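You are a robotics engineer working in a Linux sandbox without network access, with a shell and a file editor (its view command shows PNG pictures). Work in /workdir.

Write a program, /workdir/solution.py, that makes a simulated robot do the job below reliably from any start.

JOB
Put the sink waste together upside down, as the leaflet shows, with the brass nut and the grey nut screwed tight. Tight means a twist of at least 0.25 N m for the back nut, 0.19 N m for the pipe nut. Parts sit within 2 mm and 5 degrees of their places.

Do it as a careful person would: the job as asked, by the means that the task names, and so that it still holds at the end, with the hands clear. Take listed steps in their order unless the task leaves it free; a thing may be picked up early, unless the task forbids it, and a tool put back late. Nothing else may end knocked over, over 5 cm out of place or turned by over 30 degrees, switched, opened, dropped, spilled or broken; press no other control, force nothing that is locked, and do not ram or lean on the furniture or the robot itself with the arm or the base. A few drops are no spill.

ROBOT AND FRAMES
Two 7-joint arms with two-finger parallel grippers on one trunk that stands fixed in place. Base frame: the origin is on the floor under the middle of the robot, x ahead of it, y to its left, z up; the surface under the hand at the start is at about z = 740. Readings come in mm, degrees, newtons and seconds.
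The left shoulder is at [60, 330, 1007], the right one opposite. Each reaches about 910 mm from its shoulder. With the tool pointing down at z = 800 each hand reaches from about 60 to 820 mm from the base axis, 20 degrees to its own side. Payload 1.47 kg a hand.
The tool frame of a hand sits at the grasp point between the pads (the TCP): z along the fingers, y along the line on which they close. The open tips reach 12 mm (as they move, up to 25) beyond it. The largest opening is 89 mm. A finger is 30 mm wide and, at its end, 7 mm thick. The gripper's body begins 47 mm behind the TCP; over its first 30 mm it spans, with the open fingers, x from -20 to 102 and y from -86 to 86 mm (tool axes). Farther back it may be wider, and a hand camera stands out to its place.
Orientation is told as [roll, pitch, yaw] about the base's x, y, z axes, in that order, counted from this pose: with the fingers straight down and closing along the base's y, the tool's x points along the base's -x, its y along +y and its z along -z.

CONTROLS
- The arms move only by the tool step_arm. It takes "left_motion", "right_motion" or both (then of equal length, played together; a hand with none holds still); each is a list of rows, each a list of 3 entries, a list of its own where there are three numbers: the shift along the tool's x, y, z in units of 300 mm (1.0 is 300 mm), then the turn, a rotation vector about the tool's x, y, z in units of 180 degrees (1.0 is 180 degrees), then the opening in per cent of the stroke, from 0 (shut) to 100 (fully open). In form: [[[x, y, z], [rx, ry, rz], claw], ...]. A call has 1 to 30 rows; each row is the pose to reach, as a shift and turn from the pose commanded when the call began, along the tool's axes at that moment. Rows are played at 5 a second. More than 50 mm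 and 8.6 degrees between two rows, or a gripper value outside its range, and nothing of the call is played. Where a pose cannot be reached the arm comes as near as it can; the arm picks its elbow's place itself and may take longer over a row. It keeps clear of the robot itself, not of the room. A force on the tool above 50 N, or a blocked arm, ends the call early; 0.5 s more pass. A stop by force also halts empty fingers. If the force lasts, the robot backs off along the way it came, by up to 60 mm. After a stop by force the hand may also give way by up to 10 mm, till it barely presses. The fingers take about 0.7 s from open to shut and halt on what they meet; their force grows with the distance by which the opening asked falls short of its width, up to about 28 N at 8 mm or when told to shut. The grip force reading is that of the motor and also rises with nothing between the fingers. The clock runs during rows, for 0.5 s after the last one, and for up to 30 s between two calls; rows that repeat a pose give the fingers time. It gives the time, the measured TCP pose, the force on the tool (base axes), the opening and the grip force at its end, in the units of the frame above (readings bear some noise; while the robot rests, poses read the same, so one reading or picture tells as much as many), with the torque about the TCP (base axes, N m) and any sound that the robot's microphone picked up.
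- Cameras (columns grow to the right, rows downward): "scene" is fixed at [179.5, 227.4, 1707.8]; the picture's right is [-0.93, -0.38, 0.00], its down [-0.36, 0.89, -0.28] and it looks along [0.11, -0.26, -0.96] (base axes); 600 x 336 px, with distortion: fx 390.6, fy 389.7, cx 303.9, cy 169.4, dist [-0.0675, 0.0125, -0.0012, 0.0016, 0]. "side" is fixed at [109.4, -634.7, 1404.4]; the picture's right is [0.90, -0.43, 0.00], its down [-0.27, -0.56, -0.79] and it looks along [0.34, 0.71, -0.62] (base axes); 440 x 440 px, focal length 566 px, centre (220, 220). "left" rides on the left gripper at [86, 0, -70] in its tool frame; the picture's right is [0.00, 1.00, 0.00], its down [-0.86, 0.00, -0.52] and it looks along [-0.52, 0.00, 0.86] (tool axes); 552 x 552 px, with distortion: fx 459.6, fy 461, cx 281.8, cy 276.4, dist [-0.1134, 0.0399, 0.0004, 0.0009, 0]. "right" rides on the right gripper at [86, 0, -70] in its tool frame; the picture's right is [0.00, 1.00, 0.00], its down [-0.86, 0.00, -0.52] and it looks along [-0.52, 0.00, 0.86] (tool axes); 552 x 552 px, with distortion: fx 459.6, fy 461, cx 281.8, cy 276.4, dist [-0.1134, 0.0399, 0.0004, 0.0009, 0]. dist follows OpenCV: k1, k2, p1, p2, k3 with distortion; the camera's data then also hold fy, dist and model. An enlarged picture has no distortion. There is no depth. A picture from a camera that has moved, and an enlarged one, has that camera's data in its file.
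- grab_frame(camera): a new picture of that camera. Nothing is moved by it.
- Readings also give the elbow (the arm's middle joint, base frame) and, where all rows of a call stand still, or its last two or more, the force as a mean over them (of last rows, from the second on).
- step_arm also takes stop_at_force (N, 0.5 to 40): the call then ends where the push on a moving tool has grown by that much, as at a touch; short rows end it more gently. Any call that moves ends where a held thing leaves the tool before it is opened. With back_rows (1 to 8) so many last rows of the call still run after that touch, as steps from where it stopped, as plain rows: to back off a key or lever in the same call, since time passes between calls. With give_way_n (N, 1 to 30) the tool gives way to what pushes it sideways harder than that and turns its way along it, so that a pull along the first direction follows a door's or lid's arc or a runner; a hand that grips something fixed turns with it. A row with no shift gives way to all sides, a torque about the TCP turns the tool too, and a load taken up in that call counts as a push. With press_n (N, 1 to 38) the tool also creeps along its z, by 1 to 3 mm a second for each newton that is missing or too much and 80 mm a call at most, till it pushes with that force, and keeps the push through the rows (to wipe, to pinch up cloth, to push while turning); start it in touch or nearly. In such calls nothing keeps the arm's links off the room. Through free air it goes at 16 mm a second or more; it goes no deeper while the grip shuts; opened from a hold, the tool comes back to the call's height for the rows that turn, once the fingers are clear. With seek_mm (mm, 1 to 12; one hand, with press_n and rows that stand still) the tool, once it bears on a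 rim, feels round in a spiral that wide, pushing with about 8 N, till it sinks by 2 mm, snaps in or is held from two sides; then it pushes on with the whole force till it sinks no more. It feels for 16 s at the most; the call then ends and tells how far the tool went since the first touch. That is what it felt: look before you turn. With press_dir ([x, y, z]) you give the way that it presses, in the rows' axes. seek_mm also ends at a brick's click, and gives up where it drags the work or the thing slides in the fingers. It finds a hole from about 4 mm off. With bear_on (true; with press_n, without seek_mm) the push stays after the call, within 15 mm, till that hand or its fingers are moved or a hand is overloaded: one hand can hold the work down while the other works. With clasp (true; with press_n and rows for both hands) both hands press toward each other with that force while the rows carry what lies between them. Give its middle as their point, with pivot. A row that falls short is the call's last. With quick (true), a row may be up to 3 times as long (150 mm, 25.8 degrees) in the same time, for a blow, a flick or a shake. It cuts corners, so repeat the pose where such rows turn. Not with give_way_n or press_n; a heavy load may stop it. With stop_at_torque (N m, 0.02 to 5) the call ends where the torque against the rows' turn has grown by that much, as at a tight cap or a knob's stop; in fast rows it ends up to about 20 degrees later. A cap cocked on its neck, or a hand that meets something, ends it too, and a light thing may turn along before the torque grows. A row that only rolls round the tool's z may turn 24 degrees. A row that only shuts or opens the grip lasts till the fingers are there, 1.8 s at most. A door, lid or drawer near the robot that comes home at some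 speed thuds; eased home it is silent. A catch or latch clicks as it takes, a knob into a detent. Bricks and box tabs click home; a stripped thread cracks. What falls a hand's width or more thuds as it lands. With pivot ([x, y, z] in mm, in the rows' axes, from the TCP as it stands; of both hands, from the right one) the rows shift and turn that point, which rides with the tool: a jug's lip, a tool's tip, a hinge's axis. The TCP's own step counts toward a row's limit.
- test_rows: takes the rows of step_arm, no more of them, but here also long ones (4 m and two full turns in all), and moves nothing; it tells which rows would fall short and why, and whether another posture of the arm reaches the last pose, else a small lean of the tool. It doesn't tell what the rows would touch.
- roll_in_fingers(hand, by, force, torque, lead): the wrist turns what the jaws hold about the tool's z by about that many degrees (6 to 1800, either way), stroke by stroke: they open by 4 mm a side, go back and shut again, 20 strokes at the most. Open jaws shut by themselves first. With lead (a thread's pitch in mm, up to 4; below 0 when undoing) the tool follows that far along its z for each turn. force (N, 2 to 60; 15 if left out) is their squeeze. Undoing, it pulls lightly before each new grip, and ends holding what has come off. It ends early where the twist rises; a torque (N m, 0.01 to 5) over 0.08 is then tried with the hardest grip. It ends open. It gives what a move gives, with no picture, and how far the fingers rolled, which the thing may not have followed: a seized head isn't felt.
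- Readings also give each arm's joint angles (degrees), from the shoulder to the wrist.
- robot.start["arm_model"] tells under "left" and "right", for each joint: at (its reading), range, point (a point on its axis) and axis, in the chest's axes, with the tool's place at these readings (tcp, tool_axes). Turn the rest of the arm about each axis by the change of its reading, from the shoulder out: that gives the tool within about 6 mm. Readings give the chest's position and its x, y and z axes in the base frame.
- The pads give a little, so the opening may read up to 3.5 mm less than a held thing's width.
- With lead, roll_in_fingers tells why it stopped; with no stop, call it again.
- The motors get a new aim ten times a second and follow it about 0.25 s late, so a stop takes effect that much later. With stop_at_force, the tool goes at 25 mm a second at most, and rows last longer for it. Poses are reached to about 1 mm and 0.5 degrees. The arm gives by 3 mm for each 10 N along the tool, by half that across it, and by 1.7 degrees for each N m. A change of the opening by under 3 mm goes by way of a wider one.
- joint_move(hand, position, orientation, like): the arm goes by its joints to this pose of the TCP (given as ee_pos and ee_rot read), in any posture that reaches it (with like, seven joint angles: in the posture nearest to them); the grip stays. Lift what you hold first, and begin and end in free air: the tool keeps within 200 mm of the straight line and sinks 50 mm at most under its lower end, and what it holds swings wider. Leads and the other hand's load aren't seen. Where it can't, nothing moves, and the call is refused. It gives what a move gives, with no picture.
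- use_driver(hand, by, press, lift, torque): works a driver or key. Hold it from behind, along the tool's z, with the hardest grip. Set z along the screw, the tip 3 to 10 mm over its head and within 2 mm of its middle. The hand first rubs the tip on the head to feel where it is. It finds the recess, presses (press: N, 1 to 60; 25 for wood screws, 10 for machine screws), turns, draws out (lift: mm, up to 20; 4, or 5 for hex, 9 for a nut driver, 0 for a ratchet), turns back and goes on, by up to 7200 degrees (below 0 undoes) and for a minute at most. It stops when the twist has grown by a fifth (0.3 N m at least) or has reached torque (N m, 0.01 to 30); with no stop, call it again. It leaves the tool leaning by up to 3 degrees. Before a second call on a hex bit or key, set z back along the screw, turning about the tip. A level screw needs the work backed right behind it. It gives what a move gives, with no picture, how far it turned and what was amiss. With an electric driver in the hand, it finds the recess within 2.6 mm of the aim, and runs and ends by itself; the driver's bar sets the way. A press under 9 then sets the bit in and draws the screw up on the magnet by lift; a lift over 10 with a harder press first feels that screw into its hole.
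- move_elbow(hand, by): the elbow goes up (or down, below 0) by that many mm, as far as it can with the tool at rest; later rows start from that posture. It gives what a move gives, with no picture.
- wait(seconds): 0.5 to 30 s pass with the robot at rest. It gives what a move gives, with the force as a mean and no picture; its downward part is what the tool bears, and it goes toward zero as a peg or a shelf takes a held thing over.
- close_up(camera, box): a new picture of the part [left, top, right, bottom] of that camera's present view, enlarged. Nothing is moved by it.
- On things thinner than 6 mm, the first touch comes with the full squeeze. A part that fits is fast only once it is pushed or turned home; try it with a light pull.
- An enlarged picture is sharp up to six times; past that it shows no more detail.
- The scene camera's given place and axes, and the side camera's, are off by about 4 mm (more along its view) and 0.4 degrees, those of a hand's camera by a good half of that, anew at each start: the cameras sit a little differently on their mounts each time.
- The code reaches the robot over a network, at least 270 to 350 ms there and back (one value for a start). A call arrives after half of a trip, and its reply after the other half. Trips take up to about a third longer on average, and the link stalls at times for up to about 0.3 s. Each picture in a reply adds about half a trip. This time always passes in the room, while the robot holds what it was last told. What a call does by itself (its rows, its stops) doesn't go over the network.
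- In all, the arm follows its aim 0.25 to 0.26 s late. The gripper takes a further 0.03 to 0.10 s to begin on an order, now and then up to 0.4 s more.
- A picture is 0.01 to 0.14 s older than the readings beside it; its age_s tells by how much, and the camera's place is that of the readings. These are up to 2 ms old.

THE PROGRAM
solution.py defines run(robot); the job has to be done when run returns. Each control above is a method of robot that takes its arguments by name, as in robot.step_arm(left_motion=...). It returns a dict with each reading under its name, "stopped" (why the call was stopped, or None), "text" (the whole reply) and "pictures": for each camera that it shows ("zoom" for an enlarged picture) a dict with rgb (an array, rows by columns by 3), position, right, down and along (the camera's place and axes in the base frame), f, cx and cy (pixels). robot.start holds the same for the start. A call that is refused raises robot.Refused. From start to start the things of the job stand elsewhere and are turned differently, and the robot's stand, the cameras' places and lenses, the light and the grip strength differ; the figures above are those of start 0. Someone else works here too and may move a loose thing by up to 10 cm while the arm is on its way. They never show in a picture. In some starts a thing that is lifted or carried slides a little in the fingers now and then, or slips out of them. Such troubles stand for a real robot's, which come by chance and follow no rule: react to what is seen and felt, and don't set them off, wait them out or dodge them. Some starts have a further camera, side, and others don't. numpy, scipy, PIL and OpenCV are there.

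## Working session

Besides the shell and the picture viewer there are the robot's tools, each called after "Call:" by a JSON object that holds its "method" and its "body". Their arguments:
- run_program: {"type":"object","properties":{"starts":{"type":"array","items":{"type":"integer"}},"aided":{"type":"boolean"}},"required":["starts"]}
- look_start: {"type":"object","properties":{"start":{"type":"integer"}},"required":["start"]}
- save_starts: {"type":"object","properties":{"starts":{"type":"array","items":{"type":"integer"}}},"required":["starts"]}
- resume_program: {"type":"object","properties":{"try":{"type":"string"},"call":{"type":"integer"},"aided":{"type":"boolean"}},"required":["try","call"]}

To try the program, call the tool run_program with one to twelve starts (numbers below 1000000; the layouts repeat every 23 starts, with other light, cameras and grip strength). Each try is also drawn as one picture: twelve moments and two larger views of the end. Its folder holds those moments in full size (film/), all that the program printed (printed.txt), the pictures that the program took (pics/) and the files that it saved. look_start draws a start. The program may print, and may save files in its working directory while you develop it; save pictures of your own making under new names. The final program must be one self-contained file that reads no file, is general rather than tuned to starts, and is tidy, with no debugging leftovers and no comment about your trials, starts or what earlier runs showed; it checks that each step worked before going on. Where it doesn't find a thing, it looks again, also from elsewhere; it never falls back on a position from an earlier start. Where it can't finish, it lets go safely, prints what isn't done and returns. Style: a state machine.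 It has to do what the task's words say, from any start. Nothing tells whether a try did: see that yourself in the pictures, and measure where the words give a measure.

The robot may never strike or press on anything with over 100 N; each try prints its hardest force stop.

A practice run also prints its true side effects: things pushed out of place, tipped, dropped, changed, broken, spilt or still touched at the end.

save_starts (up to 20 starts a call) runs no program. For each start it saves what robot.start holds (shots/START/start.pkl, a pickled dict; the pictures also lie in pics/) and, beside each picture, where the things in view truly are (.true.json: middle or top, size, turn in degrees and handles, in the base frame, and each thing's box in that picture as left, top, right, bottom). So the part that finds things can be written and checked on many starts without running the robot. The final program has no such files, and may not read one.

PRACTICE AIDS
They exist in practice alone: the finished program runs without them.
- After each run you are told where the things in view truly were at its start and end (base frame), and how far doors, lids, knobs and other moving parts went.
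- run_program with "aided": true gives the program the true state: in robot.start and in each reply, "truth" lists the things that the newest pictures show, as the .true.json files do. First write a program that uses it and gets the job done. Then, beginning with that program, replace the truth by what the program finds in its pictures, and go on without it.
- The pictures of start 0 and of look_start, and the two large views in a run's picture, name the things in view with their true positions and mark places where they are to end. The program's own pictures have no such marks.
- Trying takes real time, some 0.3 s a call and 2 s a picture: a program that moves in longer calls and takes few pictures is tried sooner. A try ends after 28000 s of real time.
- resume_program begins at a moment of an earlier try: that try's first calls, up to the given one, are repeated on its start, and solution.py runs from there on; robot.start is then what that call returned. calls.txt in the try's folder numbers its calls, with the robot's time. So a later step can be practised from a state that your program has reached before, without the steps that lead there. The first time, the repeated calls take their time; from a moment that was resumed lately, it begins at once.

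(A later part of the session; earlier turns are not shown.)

```bash
cd /workdir; ls; ls src dev; wc -l src/*.py; cat src/a_geom.py src/b_model.py
```

```text
dev
pics
runs
shots
solution.py
src
start0
view
dev:
arm0.py
collect.py
dbg.py
dump.py
e1.py
e2.py
e3.py
e4.py
e5.py
e6.py
e7.py
e8.py
explib.py
grid.py
lay.py
list.py
model0.py
mont.py
mont2.py
mounts.pkl
prof.py
rect.py
solution_collect.py
t0.py
t1.py
t2.py
t3.py
t3r.py
t4.py
t5.py
t6.py
t7.py
t8.py
vis0.py
vlib.py

src:
a_geom.py
b_model.py
c_vision.py
d_arm.py
  107 src/a_geom.py
  198 src/b_model.py
  309 src/c_vision.py
  180 src/d_arm.py
  794 total
"""Puts the sink waste together upside down, in the order of the leaflet.

Lengths are in mm, angles in degrees, forces in N and torques in N m.
"""
import copy
import math
from collections import namedtuple
from functools import lru_cache

import cv2
import numpy as np
from scipy.spatial.transform import Rotation

# ---------------------------------------------------------------- geometry

UP = np.array([0.0, 0.0, 1.0])
FINGERS_DOWN = np.diag([-1.0, 1.0, -1.0])


def unit(v):
    return v / np.maximum(np.linalg.norm(v, axis=-1, keepdims=True), 1e-9)


def turn(vector):
    """Matrix of a rotation vector in degrees."""
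    return cv2.Rodrigues(np.radians(vector, dtype=float))[0]


def cross(a, b):
    return np.array([a[1] * b[2] - a[2] * b[1], a[2] * b[0] - a[0] * b[2], a[0] * b[1] - a[1] * b[0]])


def rotvec(matrix):
    return Rotation.from_matrix(matrix).as_rotvec(degrees=True)


def angle_between(a, b):
    return math.degrees(math.atan2(math.hypot(*cross(a, b)), a @ b))


def swing(a, b):
    """The shortest rotation that takes direction a to direction b."""
    normal = cross(a, b) + 1e-9 * cross(a, [0.6, 0.8, 0])
    return turn(normal * angle_between(a, b) / max(math.hypot(*normal), 1e-15))


def heading(degrees):
    return np.array([np.cos(np.radians(degrees)), np.sin(np.radians(degrees)), 0.0])


def azimuth(v):
    return np.degrees(np.arctan2(v[1], v[0]))


def wrap(degrees):
    return (degrees + 180) % 360 - 180


def flat(v):
    return np.array([v[0], v[1], 0.0])


def tool_axes(yaw, pitch=0.0):
    """Fingers down, turned by yaw; a pitch above 0 brings the camera on top."""
    return turn(UP * yaw) @ turn([0, pitch, 0]) @ FINGERS_DOWN


class Pose(namedtuple('Pose', 'p R')):
    """A place and axes. For a round part, p is the middle of its foot and z its axis."""

    @staticmethod
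    def along(foot, axis=UP):
        return Pose(np.array(foot, float), swing(UP, axis))

    @property
    def z(self):
        return self.R[:, 2]

    def __matmul__(self, other):
        return Pose(self.p + self.R @ other.p, self.R @ other.R)

    def inverse(self):
        return Pose(-self.R.T @ self.p, self.R.T)

    def to_world(self, points):
        return points @ self.R.T + self.p

    def to_local(self, points):
        return (points - self.p) @ self.R

    def shifted(self, by):
        return Pose(self.p + by, self.R)

    def turned(self, vector, about):
        R = turn(vector)
        return Pose(about + R @ (self.p - about), R @ self.R)

    def towards(self, other, shift, angle):
        """The straight way to the other pose, in steps no longer than these."""
        way, spin = other.p - self.p, rotvec(other.R @ self.R.T)
        count = int(max(np.linalg.norm(way) / shift, np.linalg.norm(spin) / angle)) + 1
        return [Pose(self.p + way * k, turn(spin * k) @ self.R) for k in np.arange(1, count + 1) / count]


IDENTITY = Pose(np.zeros(3), np.eye(3))


# ---------------------------------------------------------------- the parts

class Part:
    """A round part, given by its section: (radius, height) corners, anticlockwise.

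    colour is the middle and the spread of (log red/green, log blue/green, log brightness).
    width is what the pads take, and grips are heights of the fingertips above the foot, the best first.
    seat is the height of its foot above that of the waste in the finished stack, and drop how far
    above its place it may be let go. faint are the corners that show as no edge.
    """

    def __init__(self, name, section, colour, width, grips, seat, drop=2, faint=()):
        self.name, self.width, self.grips, self.seat, self.drop = name, width, grips, seat, drop
        self.section = np.array(section, float)
        self.colour = np.array(colour, float)
        self.radius, self.height = self.section.max(0)
        self.shoulders = np.array([c for c in self.section if (self.section >= c).all(1).sum() == 1])
        self.rims = np.delete(self.section, list(faint), 0)
        self.faces = [(a, b) for a, b in zip(self.section, np.roll(self.section, -1, 0))
                      if np.linalg.norm(b - a) > 1.9]
        mask = np.zeros((int(self.height * 10) + 21, int(self.radius * 10) + 21), np.uint8)
        cv2.fillPoly(mask, [np.round(self.section * 10 + [0, 10]).astype(np.int32)], 1)
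        self.solid = cv2.erode(mask, np.ones((5, 5), np.uint8)) > 0
        self.skin, self.sketches = self.surface(4.0), {}

    def middle(self, pose):
        return pose.p + pose.z * self.height / 2

    def centred(self, middle, axis):
        return Pose.along(middle - axis * self.height / 2, axis)

    def lowest(self, pose):
        """The height of the part's lowest point."""
        r, z = self.section.T
        return pose.p[2] + (z * pose.z[2] - r * np.hypot(*pose.z[:2])).min()

    def highest(self, pose):
        r, z = self.section.T
        return pose.p[2] + (z * pose.z[2] + r * np.hypot(*pose.z[:2])).max()

    def distance(self, pose, points):
        """How near the points come to the part, taken as solid."""
        x, y, z = pose.to_local(points).T
        r, top = self.shoulders.T[:, :, None]
        return np.maximum(np.maximum(np.hypot(x, y) - r, z - top), -z).min()

    def grip(self, height, yaw, pitch):
        """The tool's pose, in the part's frame, when it holds the part."""
        axes, depth = tool_axes(yaw, pitch), 10 * abs(np.sin(np.radians(pitch)))
        touch = UP * (height + depth * np.cos(np.radians(pitch)))
        return Pose(touch - axes[:, 2] * (tip_reach(self.width) - depth), axes)

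    def hides(self, points, eye):
        """Which points the part hides from the eye (all in the part's own frame)."""
        reach = np.r_[np.arange(0.4, 4, 0.4), np.arange(4, 2 * self.radius + self.height, 1.2)]
        ray = unit(eye - points)
        ahead = (([0, 0, self.height / 2] - points) * ray).sum(1) - np.hypot(self.radius, self.height / 2)
        start = points + ray * np.maximum(ahead, 0)[:, None]
        x, y, z = (start[:, k, None] + ray[:, k, None] * reach for k in range(3))
        i = np.clip(z * 10 + 10.5, 0, self.solid.shape[0] - 1).astype(int)
        j = np.minimum(np.hypot(x, y) * 10 + 0.5, self.solid.shape[1] - 1).astype(int)
        return self.solid[i, j].any(1)

    def edges(self, eye, spacing):
        """Points and tangents of the rims and outlines that the eye sees."""
        points, tangents = [], []
        for r, z in self.rims:
            t = np.linspace(0, 2 * np.pi, int(2 * np.pi * r / spacing), endpoint=False) + z
            points.append(np.c_[r * np.cos(t), r * np.sin(t), z + 0 * t])
            tangents.append(np.c_[-np.sin(t), np.cos(t), 0 * t])
        for a, b in self.faces:
            dr, dz = unit(b - a)
            if dz < 0.8:
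                continue
            cosine = (dz * a[0] + dr * (eye[2] - a[1])) / (dz * np.hypot(*eye[:2]) + 1e-6)
            if abs(cosine) < 0.9:
                r, z = np.linspace(a, b, int(2 * (b[1] - a[1]) / spacing) + 3)[1:-1].T
                for t in np.arctan2(eye[1], eye[0]) + np.arccos(cosine) * np.array([-1, 1]):
                    points.append(np.c_[r * np.cos(t), r * np.sin(t), z])
                    tangents.append(np.tile([dr * np.cos(t), dr * np.sin(t), dz], (len(r), 1)))
        points, tangents = np.vstack(points), np.vstack(tangents)
        seen = ~self.hides(points, eye)
        return points[seen], tangents[seen]

    def surface(self, spacing):
        """Points spread over the part's faces, with their normals."""
        points, normals = [], []
        for a, b in self.faces:
            dr, dz = unit(b - a)
            count = int(np.linalg.norm(b - a) / spacing) + 1
            for r, z in a + (b - a) * (np.arange(count)[:, None] + 0.5) / count:
                t = np.linspace(0, 2 * np.pi, int(2 * np.pi * r / spacing), endpoint=False) + z
                points.append(np.c_[r * np.cos(t), r * np.sin(t), z + 0 * t])
                normals.append(np.c_[dz * np.cos(t), dz * np.sin(t), 0 * t - dr])
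        return np.vstack(points), np.vstack(normals)

    def sketch(self, pose, eye):
        """A few edge points, their tangents and a few face points, as the eye sees the part."""
        towards = eye - self.middle(pose)
        slant = 4 * round(angle_between(pose.z, towards) / 4)
        if slant not in self.sketches:
            far = turn([0, slant, 0]) @ UP * 300 + [0, 0, self.height / 2]
            points, tangents = self.edges(far, 5.0)
            faces, normals = self.skin
            faces = faces[((unit(far - faces) * normals).sum(1) > 0.3) & ~self.hides(faces, far)]
            some = np.linspace(0, len(points) - 1, 90).astype(int)
            self.sketches[slant] = points[some], tangents[some], faces[np.linspace(0, len(faces) - 1, 40).astype(int)]
        side = unit(cross(pose.z, towards + 1e-3 * pose.R[:, 0]))
        axes = np.array([cross(side, pose.z), side, pose.z])
        points, tangents, faces = self.sketches[slant]
        return pose.p + points @ axes, tangents @ axes, pose.p + faces @ axes


def washer(thickness):
    return [(26.4, 0), (33.5, 0), (34, .5), (34, thickness - .5), (33.5, thickness), (26.4, thickness),
            (25.6, thickness - .8), (25.6, .8)]


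CHROME = (-0.02, 0.09, 4.8), (0.15, 0.13, 0.8)
BLACK = (-0.04, 0.11, 4.05), (0.1, 0.1, 0.3)
RED = (0.69, -0.13, 5.1), (0.15, 0.15, 0.5)
BRASS = (0.22, -0.8, 4.7), (0.15, 0.3, 0.8)
BLUE = (-0.6, 0.6, 5.0), (0.2, 0.15, 0.7)
WHITE = (-0.04, 0.07, 5.2), (0.12, 0.12, 0.5)
GREY = (-0.1, 0.16, 4.75), (0.13, 0.12, 0.5)
GREEN = (-0.75, -0.24, 4.7), (0.25, 0.14, 0.6)

WASTE = Part('sink waste', [
    (20, 0), (36.5, 0), (37, .5), (37, 2.5), (36.5, 3), (24.5, 3), (24.5, 12), (25, 12), (25, 25.2), (24.2, 26),
    (20.3, 26), (20.3, 34), (21, 34), (21, 45.2), (20.15, 46), (17.15, 46), (16.25, 45.1), (16.25, 26), (20, 26)],
    CHROME, width=50, grips=(12,), seat=0, faint=(0, 1, 6, 7, 11, 12, 18))
RUBBER = Part('rubber washer', washer(5), BLACK, width=68, grips=(0, 1.3), seat=3, drop=10)
FIBRE = Part('fibre washer', washer(4), RED, width=68, grips=(0, 1.3), seat=8, drop=10)
BACK_NUT = Part('back nut', [
    (26.4, 0), (33.5, 0), (34, .5), (34, 2), (33.5, 2.5), (30.5, 2.5), (30.5, 14.5), (30.2, 15), (26.4, 15),
    (25.4, 14), (25.4, 1)], BRASS, width=62, grips=(5.5, 9.5), seat=12, faint=(5, 6))
SEAL = Part('collar seal', [
    (12.9, 0), (15.3, 0), (15.9, .6), (15.9, 7), (19.8, 7), (20.3, 7.5), (20.3, 14.5), (19.8, 15), (13.7, 15),
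    (12.9, 14.2)], BLUE, width=40.6, grips=(8, 10), seat=39)
PIPE = Part('tail pipe', [
    (10.2, 0), (11.9, 0), (12.5, .6), (12.5, 7), (20, 7), (20.3, 7.4), (20.3, 9.6), (20, 10), (16, 10), (16, 94.5),
    (15.5, 95), (13.7, 95), (13, 94.2), (13, 10), (9.5, 10), (9.5, .7)],
    WHITE, width=32, grips=(62, 48, 75, 35), seat=47.5, faint=(13, 14))
PIPE_NUT = Part('pipe nut', [
    (22.3, 0), (26.2, 0), (26.5, .5), (26.5, 25.5), (26.2, 26), (17.2, 26), (16.4, 25.2), (16.4, 23), (21.5, 23),
    (21.5, .8)], GREY, width=53, grips=(12, 17), seat=35.2, drop=32, faint=(1, 3))
TRAP_NUT = Part('trap nut', [
    (17.2, 0), (26.2, 0), (26.5, .5), (26.5, 19.5), (26.2, 20), (22.4, 20), (21.55, 19.2), (21.55, 3), (17.2, 3),
    (16.4, 2.2), (16.4, .8)], WHITE, width=53, grips=(10, 13), seat=61.2, drop=25, faint=(1, 3))
CONE = Part('cone seal', [(17, 0), (20.3, 0), (20.9, .6), (20.9, 8), (19.05, 14), (16.25, 14), (16.25, .8)],
            GREEN, width=41.8, grips=(2.5, 4), seat=64.6, drop=25, faint=(1, 3))
PARTS = [WASTE, RUBBER, FIBRE, BACK_NUT, SEAL, PIPE, PIPE_NUT, TRAP_NUT, CONE]

# start is the height at which a nut meets its thread, twist what counts as tight. The hand takes it
# at the height grip, with a pitch that keeps the palm off the pipe, and presses it down while it
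# tightens, so that the loose waste does not turn along.
Thread = namedtuple('Thread', 'start lead twist grip pitch press')
THREADS = {BACK_NUT: Thread(21, 2.4, 0.25, 5.5, 0, 34), PIPE_NUT: Thread(44, 2.3, 0.19, 10, 43, 22)}

# ---------------------------------------------------------------- the hand

FULL_GAP = 89.0
CAMERA = Pose(np.array([86.0, 0, -70]), np.array([[0, -0.855, -0.518], [1, 0, 0], [0, -0.518, 0.855]]))


def tip_reach(gap):
    """How far the fingertips reach beyond the TCP."""
    return np.sqrt(55 ** 2 - (gap / 2 - 8) ** 2) - 30


def finger_boxes(gap):
    """Lower and upper corners, in the tool's frame, of boxes round the two fingers."""
    tip, boxes = tip_reach(gap), []
    for front, back, inner, outer in ((0, 5, 0, 9), (5, 40, 0, 14), (40, 52, 0, 26), (52, 85, 0, 42)):
        for y in (gap / 2 + np.array([inner, outer]), -gap / 2 - np.array([outer, inner])):
            boxes.append([(-15.5, y[0], tip - back), (15.5, y[1], tip - front)])
    return np.array(boxes)


def box_skin(low, high, spacing):
    """Points on the faces of a box."""
    grid = np.stack(np.meshgrid(*(np.linspace(a, b, int((b - a) / spacing) + 2) for a, b in zip(low, high))), -1)
    return grid[((grid == low) | (grid == high)).any(-1)]


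HAND_BODY = np.vstack([
    box_skin((-22, -50, -60), (22, 50, -48), 12), box_skin((-26, -50, -90), (26, 50, -60), 18),
    box_skin((-52, -16, -120), (-25, 16, -84), 18), box_skin((25, -10, -135), (80, 10, -92), 20),
    box_skin((79, -14, -98), (107, 14, -68), 15),
    [heading(a) * (40 if z < 160 else 52) - UP * z for a in range(0, 360, 30) for z in range(100, 301, 25)]])


@lru_cache(maxsize=None)
def hand_skin(gap):
    """Points on the hand and the wrist, in the tool's frame."""
    return np.vstack([HAND_BODY] + [box_skin(low, high, 11) for low, high in finger_boxes(gap)])
```

```bash
cd /workdir; cat src/c_vision.py
```

```text
# ---------------------------------------------------------------- pictures

class View:
    """A picture from a hand's camera, with the pose of the camera and of the fingers before it."""

    def __init__(self, picture, hand, gap, mount):
        self.rgb = picture['rgb']
        self.tones = np.sqrt(self.rgb.astype(np.float32) + 4) * 16
        axes = Rotation.from_matrix(np.c_[picture['right'], picture['down'], picture['along']]).as_matrix()
        self.camera = hand @ mount @ hand.inverse() @ Pose(np.array(picture['position'], float), axes)
        self.hand, self.fingers = hand, finger_boxes(gap)
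        self.focal = np.array([picture['f'], picture.get('fy', picture['f'])], float)
        self.centre = np.array([picture['cx'], picture['cy']], float)
        self.distortion = picture.get('dist', np.zeros(5))
        self.plans = {}

    def moved(self, hand, gap):
        """The same camera with the hand elsewhere, for telling what it would see."""
        view = copy.copy(self)
        view.camera, view.hand, view.fingers = hand @ self.hand.inverse() @ self.camera, hand, finger_boxes(gap)
        return view

    @property
    def eye(self):
        return self.camera.p

    def rays(self, pixels):
        flat_pixels = (np.array(pixels) - self.centre) / self.focal
        ideal = cv2.undistortPoints(flat_pixels[:, None], np.eye(3), np.array(self.distortion, float))[:, 0]
        return unit(np.c_[ideal, np.ones(len(ideal))] @ self.camera.R.T)

    def project(self, points):
        q = self.camera.to_local(points)
        x, y = np.moveaxis(q[..., :2] / np.maximum(q[..., 2:], 1.0), -1, 0)
        k1, k2, p1, p2, k3 = self.distortion
        r2 = np.minimum(x * x + y * y, 1.5)
        gain = 1 + r2 * (k1 + r2 * (k2 + r2 * k3))
        return np.stack([x * gain + 2 * p1 * x * y + p2 * (r2 + 2 * x * x),
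                         y * gain + p1 * (r2 + 2 * y * y) + 2 * p2 * x * y], -1) * self.focal + self.centre

    def scale(self, point):
        """Pixels per mm at a point."""
        return self.focal[0] / max(self.camera.to_local(point)[2], 20.0)

    def shows(self, points, others=()):
        """Which points are in the picture and hidden neither by the fingers nor by the other parts."""
        pixels = self.project(points)
        seen = ((pixels > 2) & (pixels < np.array(self.rgb.shape[1::-1]) - 3)).all(-1)
        eye = self.hand.to_local(self.eye)
        rays = self.hand.to_local(points) - eye + 1e-6
        for low, high in self.fingers:
            a, b = (low - 0.8 - eye) / rays, (high + 0.8 - eye) / rays
            seen &= np.minimum(a, b).max(-1) > np.minimum(np.maximum(a, b).min(-1), 1.0)
        for part, pose in others:
            seen[seen] = ~part.hides(pose.to_local(points[seen]), pose.to_local(self.eye))
        return seen

    def sample(self, image, pixels):
        pixels = pixels.astype(np.float32)
        return cv2.remap(image, pixels[..., 0], pixels[..., 1], cv2.INTER_LINEAR, borderMode=cv2.BORDER_REPLICATE)

    def plan(self, level):
        """The picture laid on the level plane at that height, in cells of 2 mm.

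        Gives the cells' places, their colours, which of them are seen and the edges in 8 directions.
        """
        if level not in self.plans:
            drop = self.eye[2] - level
            middle = self.eye + self.camera.z * drop / max(-self.camera.z[2], 0.5)
            steps = np.arange(-2 * int(0.4 * drop + 25), 2 * int(0.4 * drop + 25))
            grid = np.dstack(np.meshgrid(middle[0] + steps, middle[1] + steps, [level])).astype(np.float32)
            pixels = self.project(grid)
            blur = max(0.4 * self.scale(middle), 0.3)
            tones = cv2.GaussianBlur(self.sample(cv2.GaussianBlur(self.tones, None, blur), pixels), None, 0.6)
            dx, dy = (cv2.Sobel(tones, cv2.CV_32F, k, 1 - k, scale=0.125) for k in (1, 0))
            xx, yy, xy = (dx * dx).sum(2), (dy * dy).sum(2), (dx * dy).sum(2)
            weight = 1 / (xx + yy + 36)
            cells = grid[::2, ::2]
            seen = self.shows(cells)
            edges = []
            for twice in np.arange(8) * np.pi / 4:
                along = ((yy - xx) * np.cos(twice) - 2 * xy * np.sin(twice)) * weight
                edges.append(cv2.dilate(np.maximum(along, 0).astype(np.float32) ** 3, np.ones((3, 3)))[::2, ::2] * seen)
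            edges = np.array(edges)
            self.plans[level] = cells, self.sample(self.rgb, pixels[::2, ::2]), seen, edges - np.roll(edges, 4, 0) / 2
        return self.plans[level]


def shades(rgb):
    r, g, b = np.moveaxis(np.log(rgb.astype(np.float32) + 6), -1, 0)
    return np.stack([r - g, b - g, np.maximum(np.maximum(r, g), b)], -1)


def likeness(part, rgb):
    """From 0 to 1: how well these colours suit the part."""
    return 1 / (1 + ((((shades(rgb) - part.colour[0]) / part.colour[1]) ** 2).sum(-1) / 2) ** 2)


def measure(view, part, pose, span, others):
    """Looks across each edge of the part for edges in the picture, up to span mm away.

    Gives their offsets in mm, their strengths, and the change of offset with a shift of each point.
    """
    points, tangents = part.edges(pose.to_local(view.eye), 2.0)
    points, tangents = pose.to_world(points), tangents @ pose.R.T
    seen = view.shows(points, others)
    points, tangents = points[seen], tangents[seen]
    if len(points) < 20:
        return None
    scale, pixels = view.scale(part.middle(pose)), view.project(points)
    along = unit(view.project(points + 0.1 * tangents) - pixels)
    normal = along[:, ::-1] * [-1, 1]
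    step = 0.5 if span * scale < 12 else 1.0
    reach = np.ceil(span * scale / step) + 4
    offsets = np.arange(-reach, reach + 1) * step
    lines = pixels[:, None] + offsets[:, None] * normal[:, None]
    profile = sum(view.sample(view.tones, lines + k * scale * along[:, None]) for k in (-0.6, -0.2, 0.2, 0.6)) / 4
    profile = cv2.GaussianBlur(profile, (5, 1), 0.5 / step, sigmaY=0.01)
    slope = np.linalg.norm(profile[:, 2:] - profile[:, :-2], axis=2) / (2 * step)
    before, here, after = slope[:, :-2], slope[:, 1:-1], slope[:, 2:]
    peak = (here > before) & (here >= after)
    where = (offsets[2:-2] + peak * step / 2 * (before - after) / np.minimum(before - 2 * here + after, -1e-6)) / scale
    strength = peak * here ** 2 / (here ** 2 + 25)
    best = np.argsort(-strength, axis=1)[:, :6]
    change = np.stack([((view.project(points + 0.1 * e) - pixels) * normal).sum(1) for e in np.eye(3)], 1)
    sector = (np.round(np.arctan2(along[:, 1], along[:, 0]) * 6 / np.pi) % 6).astype(int)
    share = 1 / np.sqrt(np.bincount(sector)[sector] / len(sector))
    return (np.take_along_axis(where, best, 1), np.take_along_axis(strength, best, 1), change / (0.1 * scale),
            points, share / share.mean())


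def fit(view, part, pose, spans, others, upright):
    """Moves the part until its edges lie on those of the picture. Gives the pose and a score from 0 to 1."""
    for span in spans:
        found = measure(view, part, pose, span, others)
        if not found:
            return pose, 0.0
        where, strength, change, points, share = found
        middle = part.middle(pose)
        tilts = np.cross(points - middle, change) @ pose.R[:, :2] / 25
        jacobian = np.c_[change, tilts * (not upright)]
        damping = np.eye(5) * len(points) * 1e-4 * span ** 3
        move = np.zeros(5)
        for sigma in np.geomspace(span / 2, max(0.15, span / 8), 12):
            error = where - (jacobian @ move)[:, None]
            weight = strength * np.exp(-0.5 * (error / sigma) ** 2)
            normal = (jacobian.T * weight.sum(1)) @ jacobian + damping
            move += np.linalg.solve(normal, jacobian.T @ (weight * error).sum(1) - damping @ move)
        pose = part.centred(middle + move[:3], turn(np.degrees(pose.R[:, :2] @ move[3:] / 25)) @ pose.z)
    sigma = max(0.25, 0.6 / view.scale(middle))
    return pose, ((strength * np.exp(-0.5 * (error / sigma) ** 2)).max(1) * share).mean()


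def colour_match(view, part, pose, others):
    """From 0 to 1: how well the colours where the part is in sight suit it."""
    faces, normals = part.skin
    eye = pose.to_local(view.eye)
    faces = faces[(unit(eye - faces) * normals).sum(1) > 0.3]
    faces = pose.to_world(faces[~part.hides(faces, eye)])
    faces = faces[view.shows(faces, others)]
    return likeness(part, view.sample(view.rgb, view.project(faces)[None])).mean() if len(faces) else 0.0


def in_sight(view, part, pose, others=()):
    """The share of the part's near side that a picture shows."""
    return view.shows(part.sketch(pose, view.eye)[2], others).mean()


def leaning(*tilts):
    """Axes all round, for pairs of a tilt and a count."""
    return [turn(heading(a) * tilt) @ UP for tilt, count in tilts for a in np.arange(count) * 360 / count]


STANDING = leaning((0, 1))
PROPPED = leaning((0, 1), (13, 6), (26, 12))
LYING = leaning((93, 48))


def search(view, part, axes, ground, count=3):
    """The places in a picture that look most like the part resting with one of these axes."""
    rise = -part.lowest(part.centred(np.zeros(3), axes[0]))
    level = 5 * round((ground + rise) / 5)
    cells, rgb, seen, edges = view.plan(level)
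    size, rim = int(np.clip(750 / rise, 16, 40)), 45
    layers = np.concatenate([edges / 90, (likeness(part, rgb) * seen)[None] / 60]).astype(np.float32)
    layers = np.pad(layers, ((0, 0), (rim, rim + size), (rim, rim + size)))
    windows = np.lib.stride_tricks.sliding_window_view(layers, (size, size), (1, 2))
    busy = cv2.blur(np.maximum(edges, 0).max(0), (35, 35)) * cv2.blur(likeness(part, rgb) * seen, (35, 35))
    hits = []
    for i in range(0, len(cells), size):
        for j in range(0, len(cells), size):
            if busy[i:i + size, j:j + size].max() < 0.004:
                continue
            corner, best = cells[i, j], (0,)
            middle = corner + [size, size, 0]
            for axis in axes:
                points, tangents, faces = part.sketch(part.centred(middle, axis), view.eye)
                rays = np.vstack([points, faces, points + tangents]) - view.eye
                marks = (view.eye + rays * (level - view.eye[2]) / rays[:, 2:] - middle)[:, :2]
                run = marks[130:] - marks[:90]
                layer = np.r_[np.round(np.arctan2(run[:, 1], run[:, 0]) * 8 / np.pi).astype(int) % 8, [8] * 40]
                dj, di = np.clip(np.round(marks[:130] / 2), -rim, rim).astype(int).T + rim
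                score = windows[layer, i + di, j + dj].sum(0)
                if score.max() > best[0]:
                    down, right = np.unravel_index(score.argmax(), score.shape)
                    best = score.max(), corner + [2 * right, 2 * down, 0], axis
            if best[0] > 0:
                hits.append(best)
    chosen = []
    for _, middle, axis in sorted(hits, key=lambda hit: -hit[0]):
        if len(chosen) < count and all(np.linalg.norm(middle - part.middle(pose)) > 12 for pose in chosen):
            chosen.append(part.centred(middle, axis))
    return chosen


def solve_mount(sightings):
    """The small shift and turn of a hand's camera that brings its sightings of one point together.

    Each sighting is a pose of the hand and the point as seen from there. Gives the correction,
    in the tool's frame, and the largest miss across the line of sight that is left.
    """
    rows, values = [np.c_[np.diag([0.02] * 3 + [10.0] * 3), np.zeros((6, 3))]], [np.zeros(6)]
    for hand, point in sightings:
        sight = hand.to_local(point) - CAMERA.p
        weight = swing(UP, hand.R @ sight).T * [[1], [1], [0.08]]
        rows.append(weight @ np.c_[hand.R, hand.R @ np.cross(np.eye(3), sight).T, -np.eye(3)])
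        values.append(-weight @ point)
    rows, values = np.vstack(rows), np.concatenate(values)
    x = np.linalg.lstsq(rows, values, rcond=None)[0]
    R = turn(np.degrees(x[3:6]))
    return Pose(CAMERA.p + x[:3] - R @ CAMERA.p, R), np.abs(rows @ x - values)[6:].max()


Sighting = namedtuple('Sighting', 'pose score')
Block = namedtuple('Block', 'top half')


def judge(view, part, pose, spans=(2.5, 1.5, 1), others=(), upright=False):
    """Fits the part if the picture takes in enough of it; the score is for edges and colour together."""
    if in_sight(view, part, pose) < 0.5:
        return Sighting(pose, 0.0)
    pose, score = fit(view, part, pose, spans, others, upright)
    return Sighting(pose, score * min(1.0, colour_match(view, part, pose, others) / 0.5))


def best(sightings):
    return max(sightings, key=lambda sighting: sighting.score)


def refine(view, part, pose, others=()):
    """Tries other tilts about the part's upper end, since a wrong tilt can fit its top rim."""
    if part is WASTE:
        return judge(view, part, pose, (4, 2.5, 1.5, 1), others, upright=True)
    level = abs(pose.z[2]) < 0.6
    rest = unit(flat(pose.z)) if level else UP * np.sign(pose.z[2])
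    pivot = part.height * (0.5 if level else pose.z[2] > 0)
    axes = [pose.z, rest] + [swing(UP, rest) @ axis for axis in leaning((5 if part is PIPE else 18, 6))]
    tries = [judge(view, part, Pose.along(pose.p + (pose.z - axis) * pivot, axis), (4, 2.5), others) for axis in axes]
    tries.sort(key=lambda sighting: -sighting.score)
    return best(judge(view, part, sighting.pose, (2, 1.5, 1), others) for sighting in tries[:3])


def triangulate(a, b):
    """Points of the room that two pictures both show."""
    sift = cv2.SIFT_create()
    (marks_a, codes_a), (marks_b, codes_b) = (sift.detectAndCompute(view.rgb.max(2), None) for view in (a, b))
    if min(len(marks_a), len(marks_b)) < 10:
        return np.zeros((0, 3))
    pairs = [m for m, n in cv2.BFMatcher().knnMatch(codes_a, codes_b, k=2) if m.distance < 0.75 * n.distance]
    if not pairs:
        return np.zeros((0, 3))
    u, v = a.rays([marks_a[m.queryIdx].pt for m in pairs]), b.rays([marks_b[m.trainIdx].pt for m in pairs])
    normal, base = np.cross(u, v), b.eye - a.eye
    depth = (np.cross(base, v) * normal).sum(1) / np.maximum((normal ** 2).sum(1), 1e-9)
    return (a.eye + u * depth[:, None])[(np.abs(unit(normal) @ base) < 3) & (depth > 100) & (depth < 700)]


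def plane_through(points, eye):
    """The plane on which most of the points lie, with its z toward the eye, or None."""
    if len(points) < 25:
        return None
    triples = points[np.random.default_rng(0).integers(len(points), size=(400, 3))]
    on = max((np.abs((points - p) @ (unit(cross(q - p, r - p)) + 1e-9)) < 2 for p, q, r in triples
              if np.linalg.norm(cross(q - p, r - p)) > 100), key=np.sum, default=[])
    if np.sum(on) < 25:
        return None
    middle = points[on].mean(0)
    normal = np.linalg.svd(points[on] - middle)[2][2]
    return Pose.along(middle, normal * np.sign(normal @ (eye - middle)))


def board_round(foot, views):
    """The middle, the axes and the half sizes of the plain rectangle on which the waste stands."""
    plans = [view.plan(round(foot[2]))[:3] for view in views]
    places = np.vstack([cells[seen] for cells, _, seen in plans])[:, :2] - foot[:2]
    hues = np.vstack([shades(rgb[seen])[:, :2] for _, rgb, seen in plans])
    hue = np.median(hues[np.abs(np.hypot(*places.T) - 55) < 10], axis=0)
    alike, seen = np.zeros((2, 500, 500))
    cell = tuple(np.clip(np.round(places / 2).astype(int) + 250, 0, 499).T)
    np.add.at(alike, cell, np.linalg.norm(hues - hue, axis=1) < 0.17)
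    np.add.at(seen, cell, 1)
    mask = cv2.morphologyEx((alike > 0.5 * seen).astype(np.uint8), cv2.MORPH_OPEN, np.ones((12, 12)))
    _, labels, sizes, _ = cv2.connectedComponentsWithStats(mask)
    if len(sizes) < 2:
        return None
    inside = (np.argwhere(labels == 1 + sizes[1:, 4].argmax()) - 250.5) * 2
    middle, sides, angle = cv2.minAreaRect(inside.astype(np.float32))
    axes = turn(UP * (angle + 90 * (sides[0] > sides[1])))
    return Block(Pose(foot + np.r_[middle, 0], axes), np.sort(sides) / 2 + 1)
```

```bash
cd /workdir; cat src/d_arm.py; cat dev/dbg.py; cat dev/lay.py
```

```text
# ---------------------------------------------------------------- the arms

GIVE = np.array([0.15, 0.15, 0.3])


class Trouble(Exception):
    """A step did not work."""


class Chain:
    """The joints of an arm: tells which poses it reaches, and in what posture."""

    def __init__(self, model, chest):
        self.at, self.limits = np.array(model['at']), np.array(model['range'])
        self.points = chest.to_world(np.array(model['point']))
        self.axes = unit(np.array(model['axis']) @ chest.R.T)
        self.tool = chest @ Pose(np.array(model['tcp']), np.array(model['tool_axes']).T)
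        self.shoulder = self.points[0]

    def forward(self, joints):
        """The tool's pose, and a point on each joint's axis and its direction."""
        moved, points, axes = IDENTITY, [], []
        for point, axis, angle in zip(self.points, self.axes, joints - self.at):
            points.append(moved.to_world(point))
            axes.append(moved.R @ axis)
            moved = moved @ IDENTITY.turned(axis * angle, point)
        return moved @ self.tool, np.array(points), np.array(axes)

    def spare(self, joints):
        """How far each joint is from its end, or from where the elbow or the wrist is straight."""
        return np.r_[joints - self.limits[:, 0], self.limits[:, 1] - joints, joints[3] - 30, joints[5]]

    def posture(self, pose):
        """Joint angles for the pose with the elbow upright, or None if the arm would be near an end."""
        facing = azimuth(pose.p - 250 * pose.z - self.shoulder)
        joints = np.array([facing * self.axes[0][2], 0, 0, 100, 0, 95, 0])
        tool, _, axes = self.forward(joints)
        joints[6] = rotvec(swing(pose.z, tool.z) @ pose.R @ tool.R.T) @ axes[6]
        for _ in range(15):
            tool, points, axes = self.forward(joints)
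            miss = np.r_[pose.p - tool.p, 200 * np.radians(rotvec(pose.R @ tool.R.T))]
            if np.abs(miss).max() < 1:
                return wrap(joints) if self.spare(wrap(joints)).min() > 15 else None
            jacobian = np.c_[np.cross(axes, tool.p - points), 200 * axes].T * [1, 1, 0, 1, 1, 1, 1]
            step = np.degrees(jacobian.T @ np.linalg.solve(jacobian @ jacobian.T + 50 * np.eye(6), miss))
            joints = joints + step * min(1, 30 / np.abs(step).max())
        return None


class Link:
    """The robot and the newest readings that it gave."""

    def __init__(self, robot):
        self.robot, self.readings = robot, robot.start

    def call(self, control, **arguments):
        """Runs a control and tells whether it was stopped."""
        try:
            self.readings = getattr(self.robot, control)(**arguments)
        except self.robot.Refused as refusal:
            raise Trouble(f'{control} was refused: {refusal}') from None
        return bool(self.readings['stopped'])


class Arm:
    """One arm with its hand and its camera."""

    def __init__(self, link, side):
        start = link.robot.start
        self.link, self.side, self.sign = link, side, 1 if side == 'left' else -1
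        chest = Pose(np.array(start['chest position']), np.array(start['chest axes']).T)
        self.chain = Chain(start['arm_model'][side], chest)
        self.aim, self.opening, self.mount = self.pose, FULL_GAP, IDENTITY
        self.lens = View(start['pictures'][side], self.pose, self.gap, IDENTITY)

    def read(self, name):
        return np.array(self.link.readings[f'{self.side}_{name}'], float)

    @property
    def pose(self):
        axes = Rotation.from_euler('xyz', self.read('ee_rot'), degrees=True).as_matrix() @ FINGERS_DOWN
        return Pose(self.read('ee_pos'), axes)

    @property
    def gap(self):
        return float(self.read('finger_gap'))

    @property
    def joints(self):
        return self.read('joint angles')

    @property
    def force(self):
        return self.read('mean force' if f'{self.side}_mean force' in self.link.readings else 'contact_force')

    def twist(self, centre):
        """The torque on the tool about the upright axis through a point."""
        return self.read('wrist_torque')[2] + cross(self.pose.p - centre, self.force)[2] / 1000

    def follow(self, poses, rest=2, **limits):
        """Plays poses as rows. Tells whether the arm was stopped."""
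        poses = poses + poses[-1:] * rest
        for rows in np.array_split(np.arange(len(poses)), len(poses) // 30 + 1):
            steps = [self.aim.inverse() @ poses[k] for k in rows]
            motion = [[list(step.p / 300), list(rotvec(step.R) / 180), 100 * min(self.opening / FULL_GAP, 1)]
                      for step in steps]
            if self.link.call('step_arm', **{self.side + '_motion': motion}, **limits):
                self.aim = self.pose
                return True
            self.aim = poses[rows[-1]]
        return False

    def move(self, *targets, step=40, angle=8, **limits):
        """Goes through the targets on straight lines. Tells whether the arm was stopped."""
        poses = [self.aim]
        for target in targets:
            poses += poses[-1].towards(target, step, angle)
        return self.follow(poses[1:], **limits)

    def settle(self, within=0.5):
        """In free air, takes out what is left between the pose that was asked for and the measured one."""
        target = self.aim
        for _ in range(3):
            miss, askew = self.pose.p - target.p, np.linalg.norm(rotvec(self.pose.R @ target.R.T)) > 0.6
            if np.linalg.norm(miss) < within and not askew:
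                return
            self.aim = Pose(self.pose.p - 0.4 * np.clip(miss, -1, 1), self.pose.R if askew else target.R)
            self.move(target, step=20)
        if np.linalg.norm(self.pose.p - target.p) > 4:
            self.aim = self.pose
            raise Trouble(f'the {self.side} arm does not get to its place')

    def jump(self, target):
        """Goes by the joints, which also sets the elbow upright again."""
        joints = self.chain.posture(target)
        if joints is None:
            raise Trouble(f'the {self.side} arm does not reach its place')
        angles = Rotation.from_matrix(target.R @ FINGERS_DOWN).as_euler('xyz', degrees=True)
        if self.link.call('joint_move', hand=self.side, position=list(target.p), orientation=list(angles),
                          like=list(joints)):
            self.aim = self.pose
            raise Trouble(f'the {self.side} arm was stopped on its way')
        self.aim = target

    def open(self, opening):
        self.opening = opening
        self.follow([self.aim], rest=3)

    def bear(self, newtons):
        """Presses straight down with that force, and with none sideways."""
        for _ in range(4):
            excess = self.force - UP * newtons
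            if np.abs(excess).max() < 1.5:
                return
            self.move(self.aim.shifted(self.aim.R @ (GIVE * (excess @ self.aim.R))), step=3, rest=3)

    def strain(self, pose):
        """A cost for taking this pose: it grows near the ends of the arm's reach."""
        joints = self.chain.posture(pose)
        if joints is None:
            return np.inf
        return (np.maximum(40 - self.chain.spare(joints), 0) ** 2).sum() / 200 + np.abs(joints - self.joints).max() / 150

    def facing(self, point, axes, distance, aside=0):
        """The tool's pose, with these axes, from which the camera looks at a point."""
        return Pose(point - axes @ CAMERA.to_world(np.array([aside, 0, distance])), axes)

    def look(self, point=None, radius=0):
        """A picture: of the whole view, or enlarged round a point."""
        if point is None:
            picture = self.link.robot.grab_frame(camera=self.side)['pictures'][self.side]
        else:
            lens = self.lens.moved(self.pose, self.gap)
            size = np.array(lens.rgb.shape[1::-1]) - 1
            half = min(radius * lens.scale(point), size.min() / 2)
            middle = np.clip(lens.project(point), half, size - half)
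            box = [int(edge) for edge in np.r_[middle - half, middle + half]]
            picture = self.link.robot.close_up(camera=self.side, box=box)['pictures']['zoom']
        return View(picture, self.pose, self.gap, self.mount)

np.set_printoptions(precision=1,suppress=True,linewidth=220)
from PIL import Image
_call=Link.call
def call(self,control,**kw):
    st=_call(self,control,**kw); r=self.readings
    h=kw.get('hand') or ('left' if 'left_motion' in kw else 'right')
    n=len(kw.get(h+'_motion',[]))
    print(f"   {h[0]} {control[:5]}{n} t{r['t']}",r[h+'_ee_pos'],r[h+'_ee_rot'],'F',r.get(h+'_mean force',r[h+'_contact_force']),'T',r[h+'_wrist_torque'],'g',r[h+'_finger_gap'],'q',[int(q) for q in r[h+'_joint angles']],r['stopped'] or '',[l for l in r['text'].split('\n') if 'ound' in l or 'short' in l] or '')
    return st
Link.call=call
def truth(robot,names=(),cams=('scene',)):
    T={}
    for c in cams: T.update({t['name']:t for t in robot.grab_frame(camera=c)['truth']})
    for n in names:
        if n in T: print('   TRUE',n,T[n]['centre'],T[n].get('yaw'),T[n].get('tilt'),T[n].get('foot_top_z'))
    return T
import json,glob,numpy as np
def things(s):
    th={}
    for f in glob.glob('shots/*/pics/*.true.json'):
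        if int(f.split('/')[1])%23==s%23:
            for t in json.load(open(f))['things']: th[t['name']]=t
    return th
P=['rubber washer','fibre washer','back nut','collar seal','tail pipe','pipe nut','trap nut','cone seal']
if __name__=='__main__':
  for s in range(23):
    th=things(s); w=np.array(th['sink waste']['centre'])
    lf=th.get('leaflet',{'centre':w,'yaw':-90})
    out=f"{s:2d} W{w[:2].astype(int)} L{(np.array(lf['centre'])-w)[:2].astype(int)}y{lf['yaw']+90:.0f} "
    for n in P[2:]:
        if n in th:
            t=th[n]; d=np.array(t['centre'])-w
            out+=f"|{n[:4]} {d[0]:4.0f},{d[1]:4.0f}"+(f" t{t['tilt']:.0f}" if t.get('tilt',0)>2 else '')
        else: out+=f"|{n[:4]} ?"
    print(out)
  print(json.dumps(things(2)['leaflet'])); print(json.dumps(things(2)['tail pipe'])); print(things(2).keys())
```

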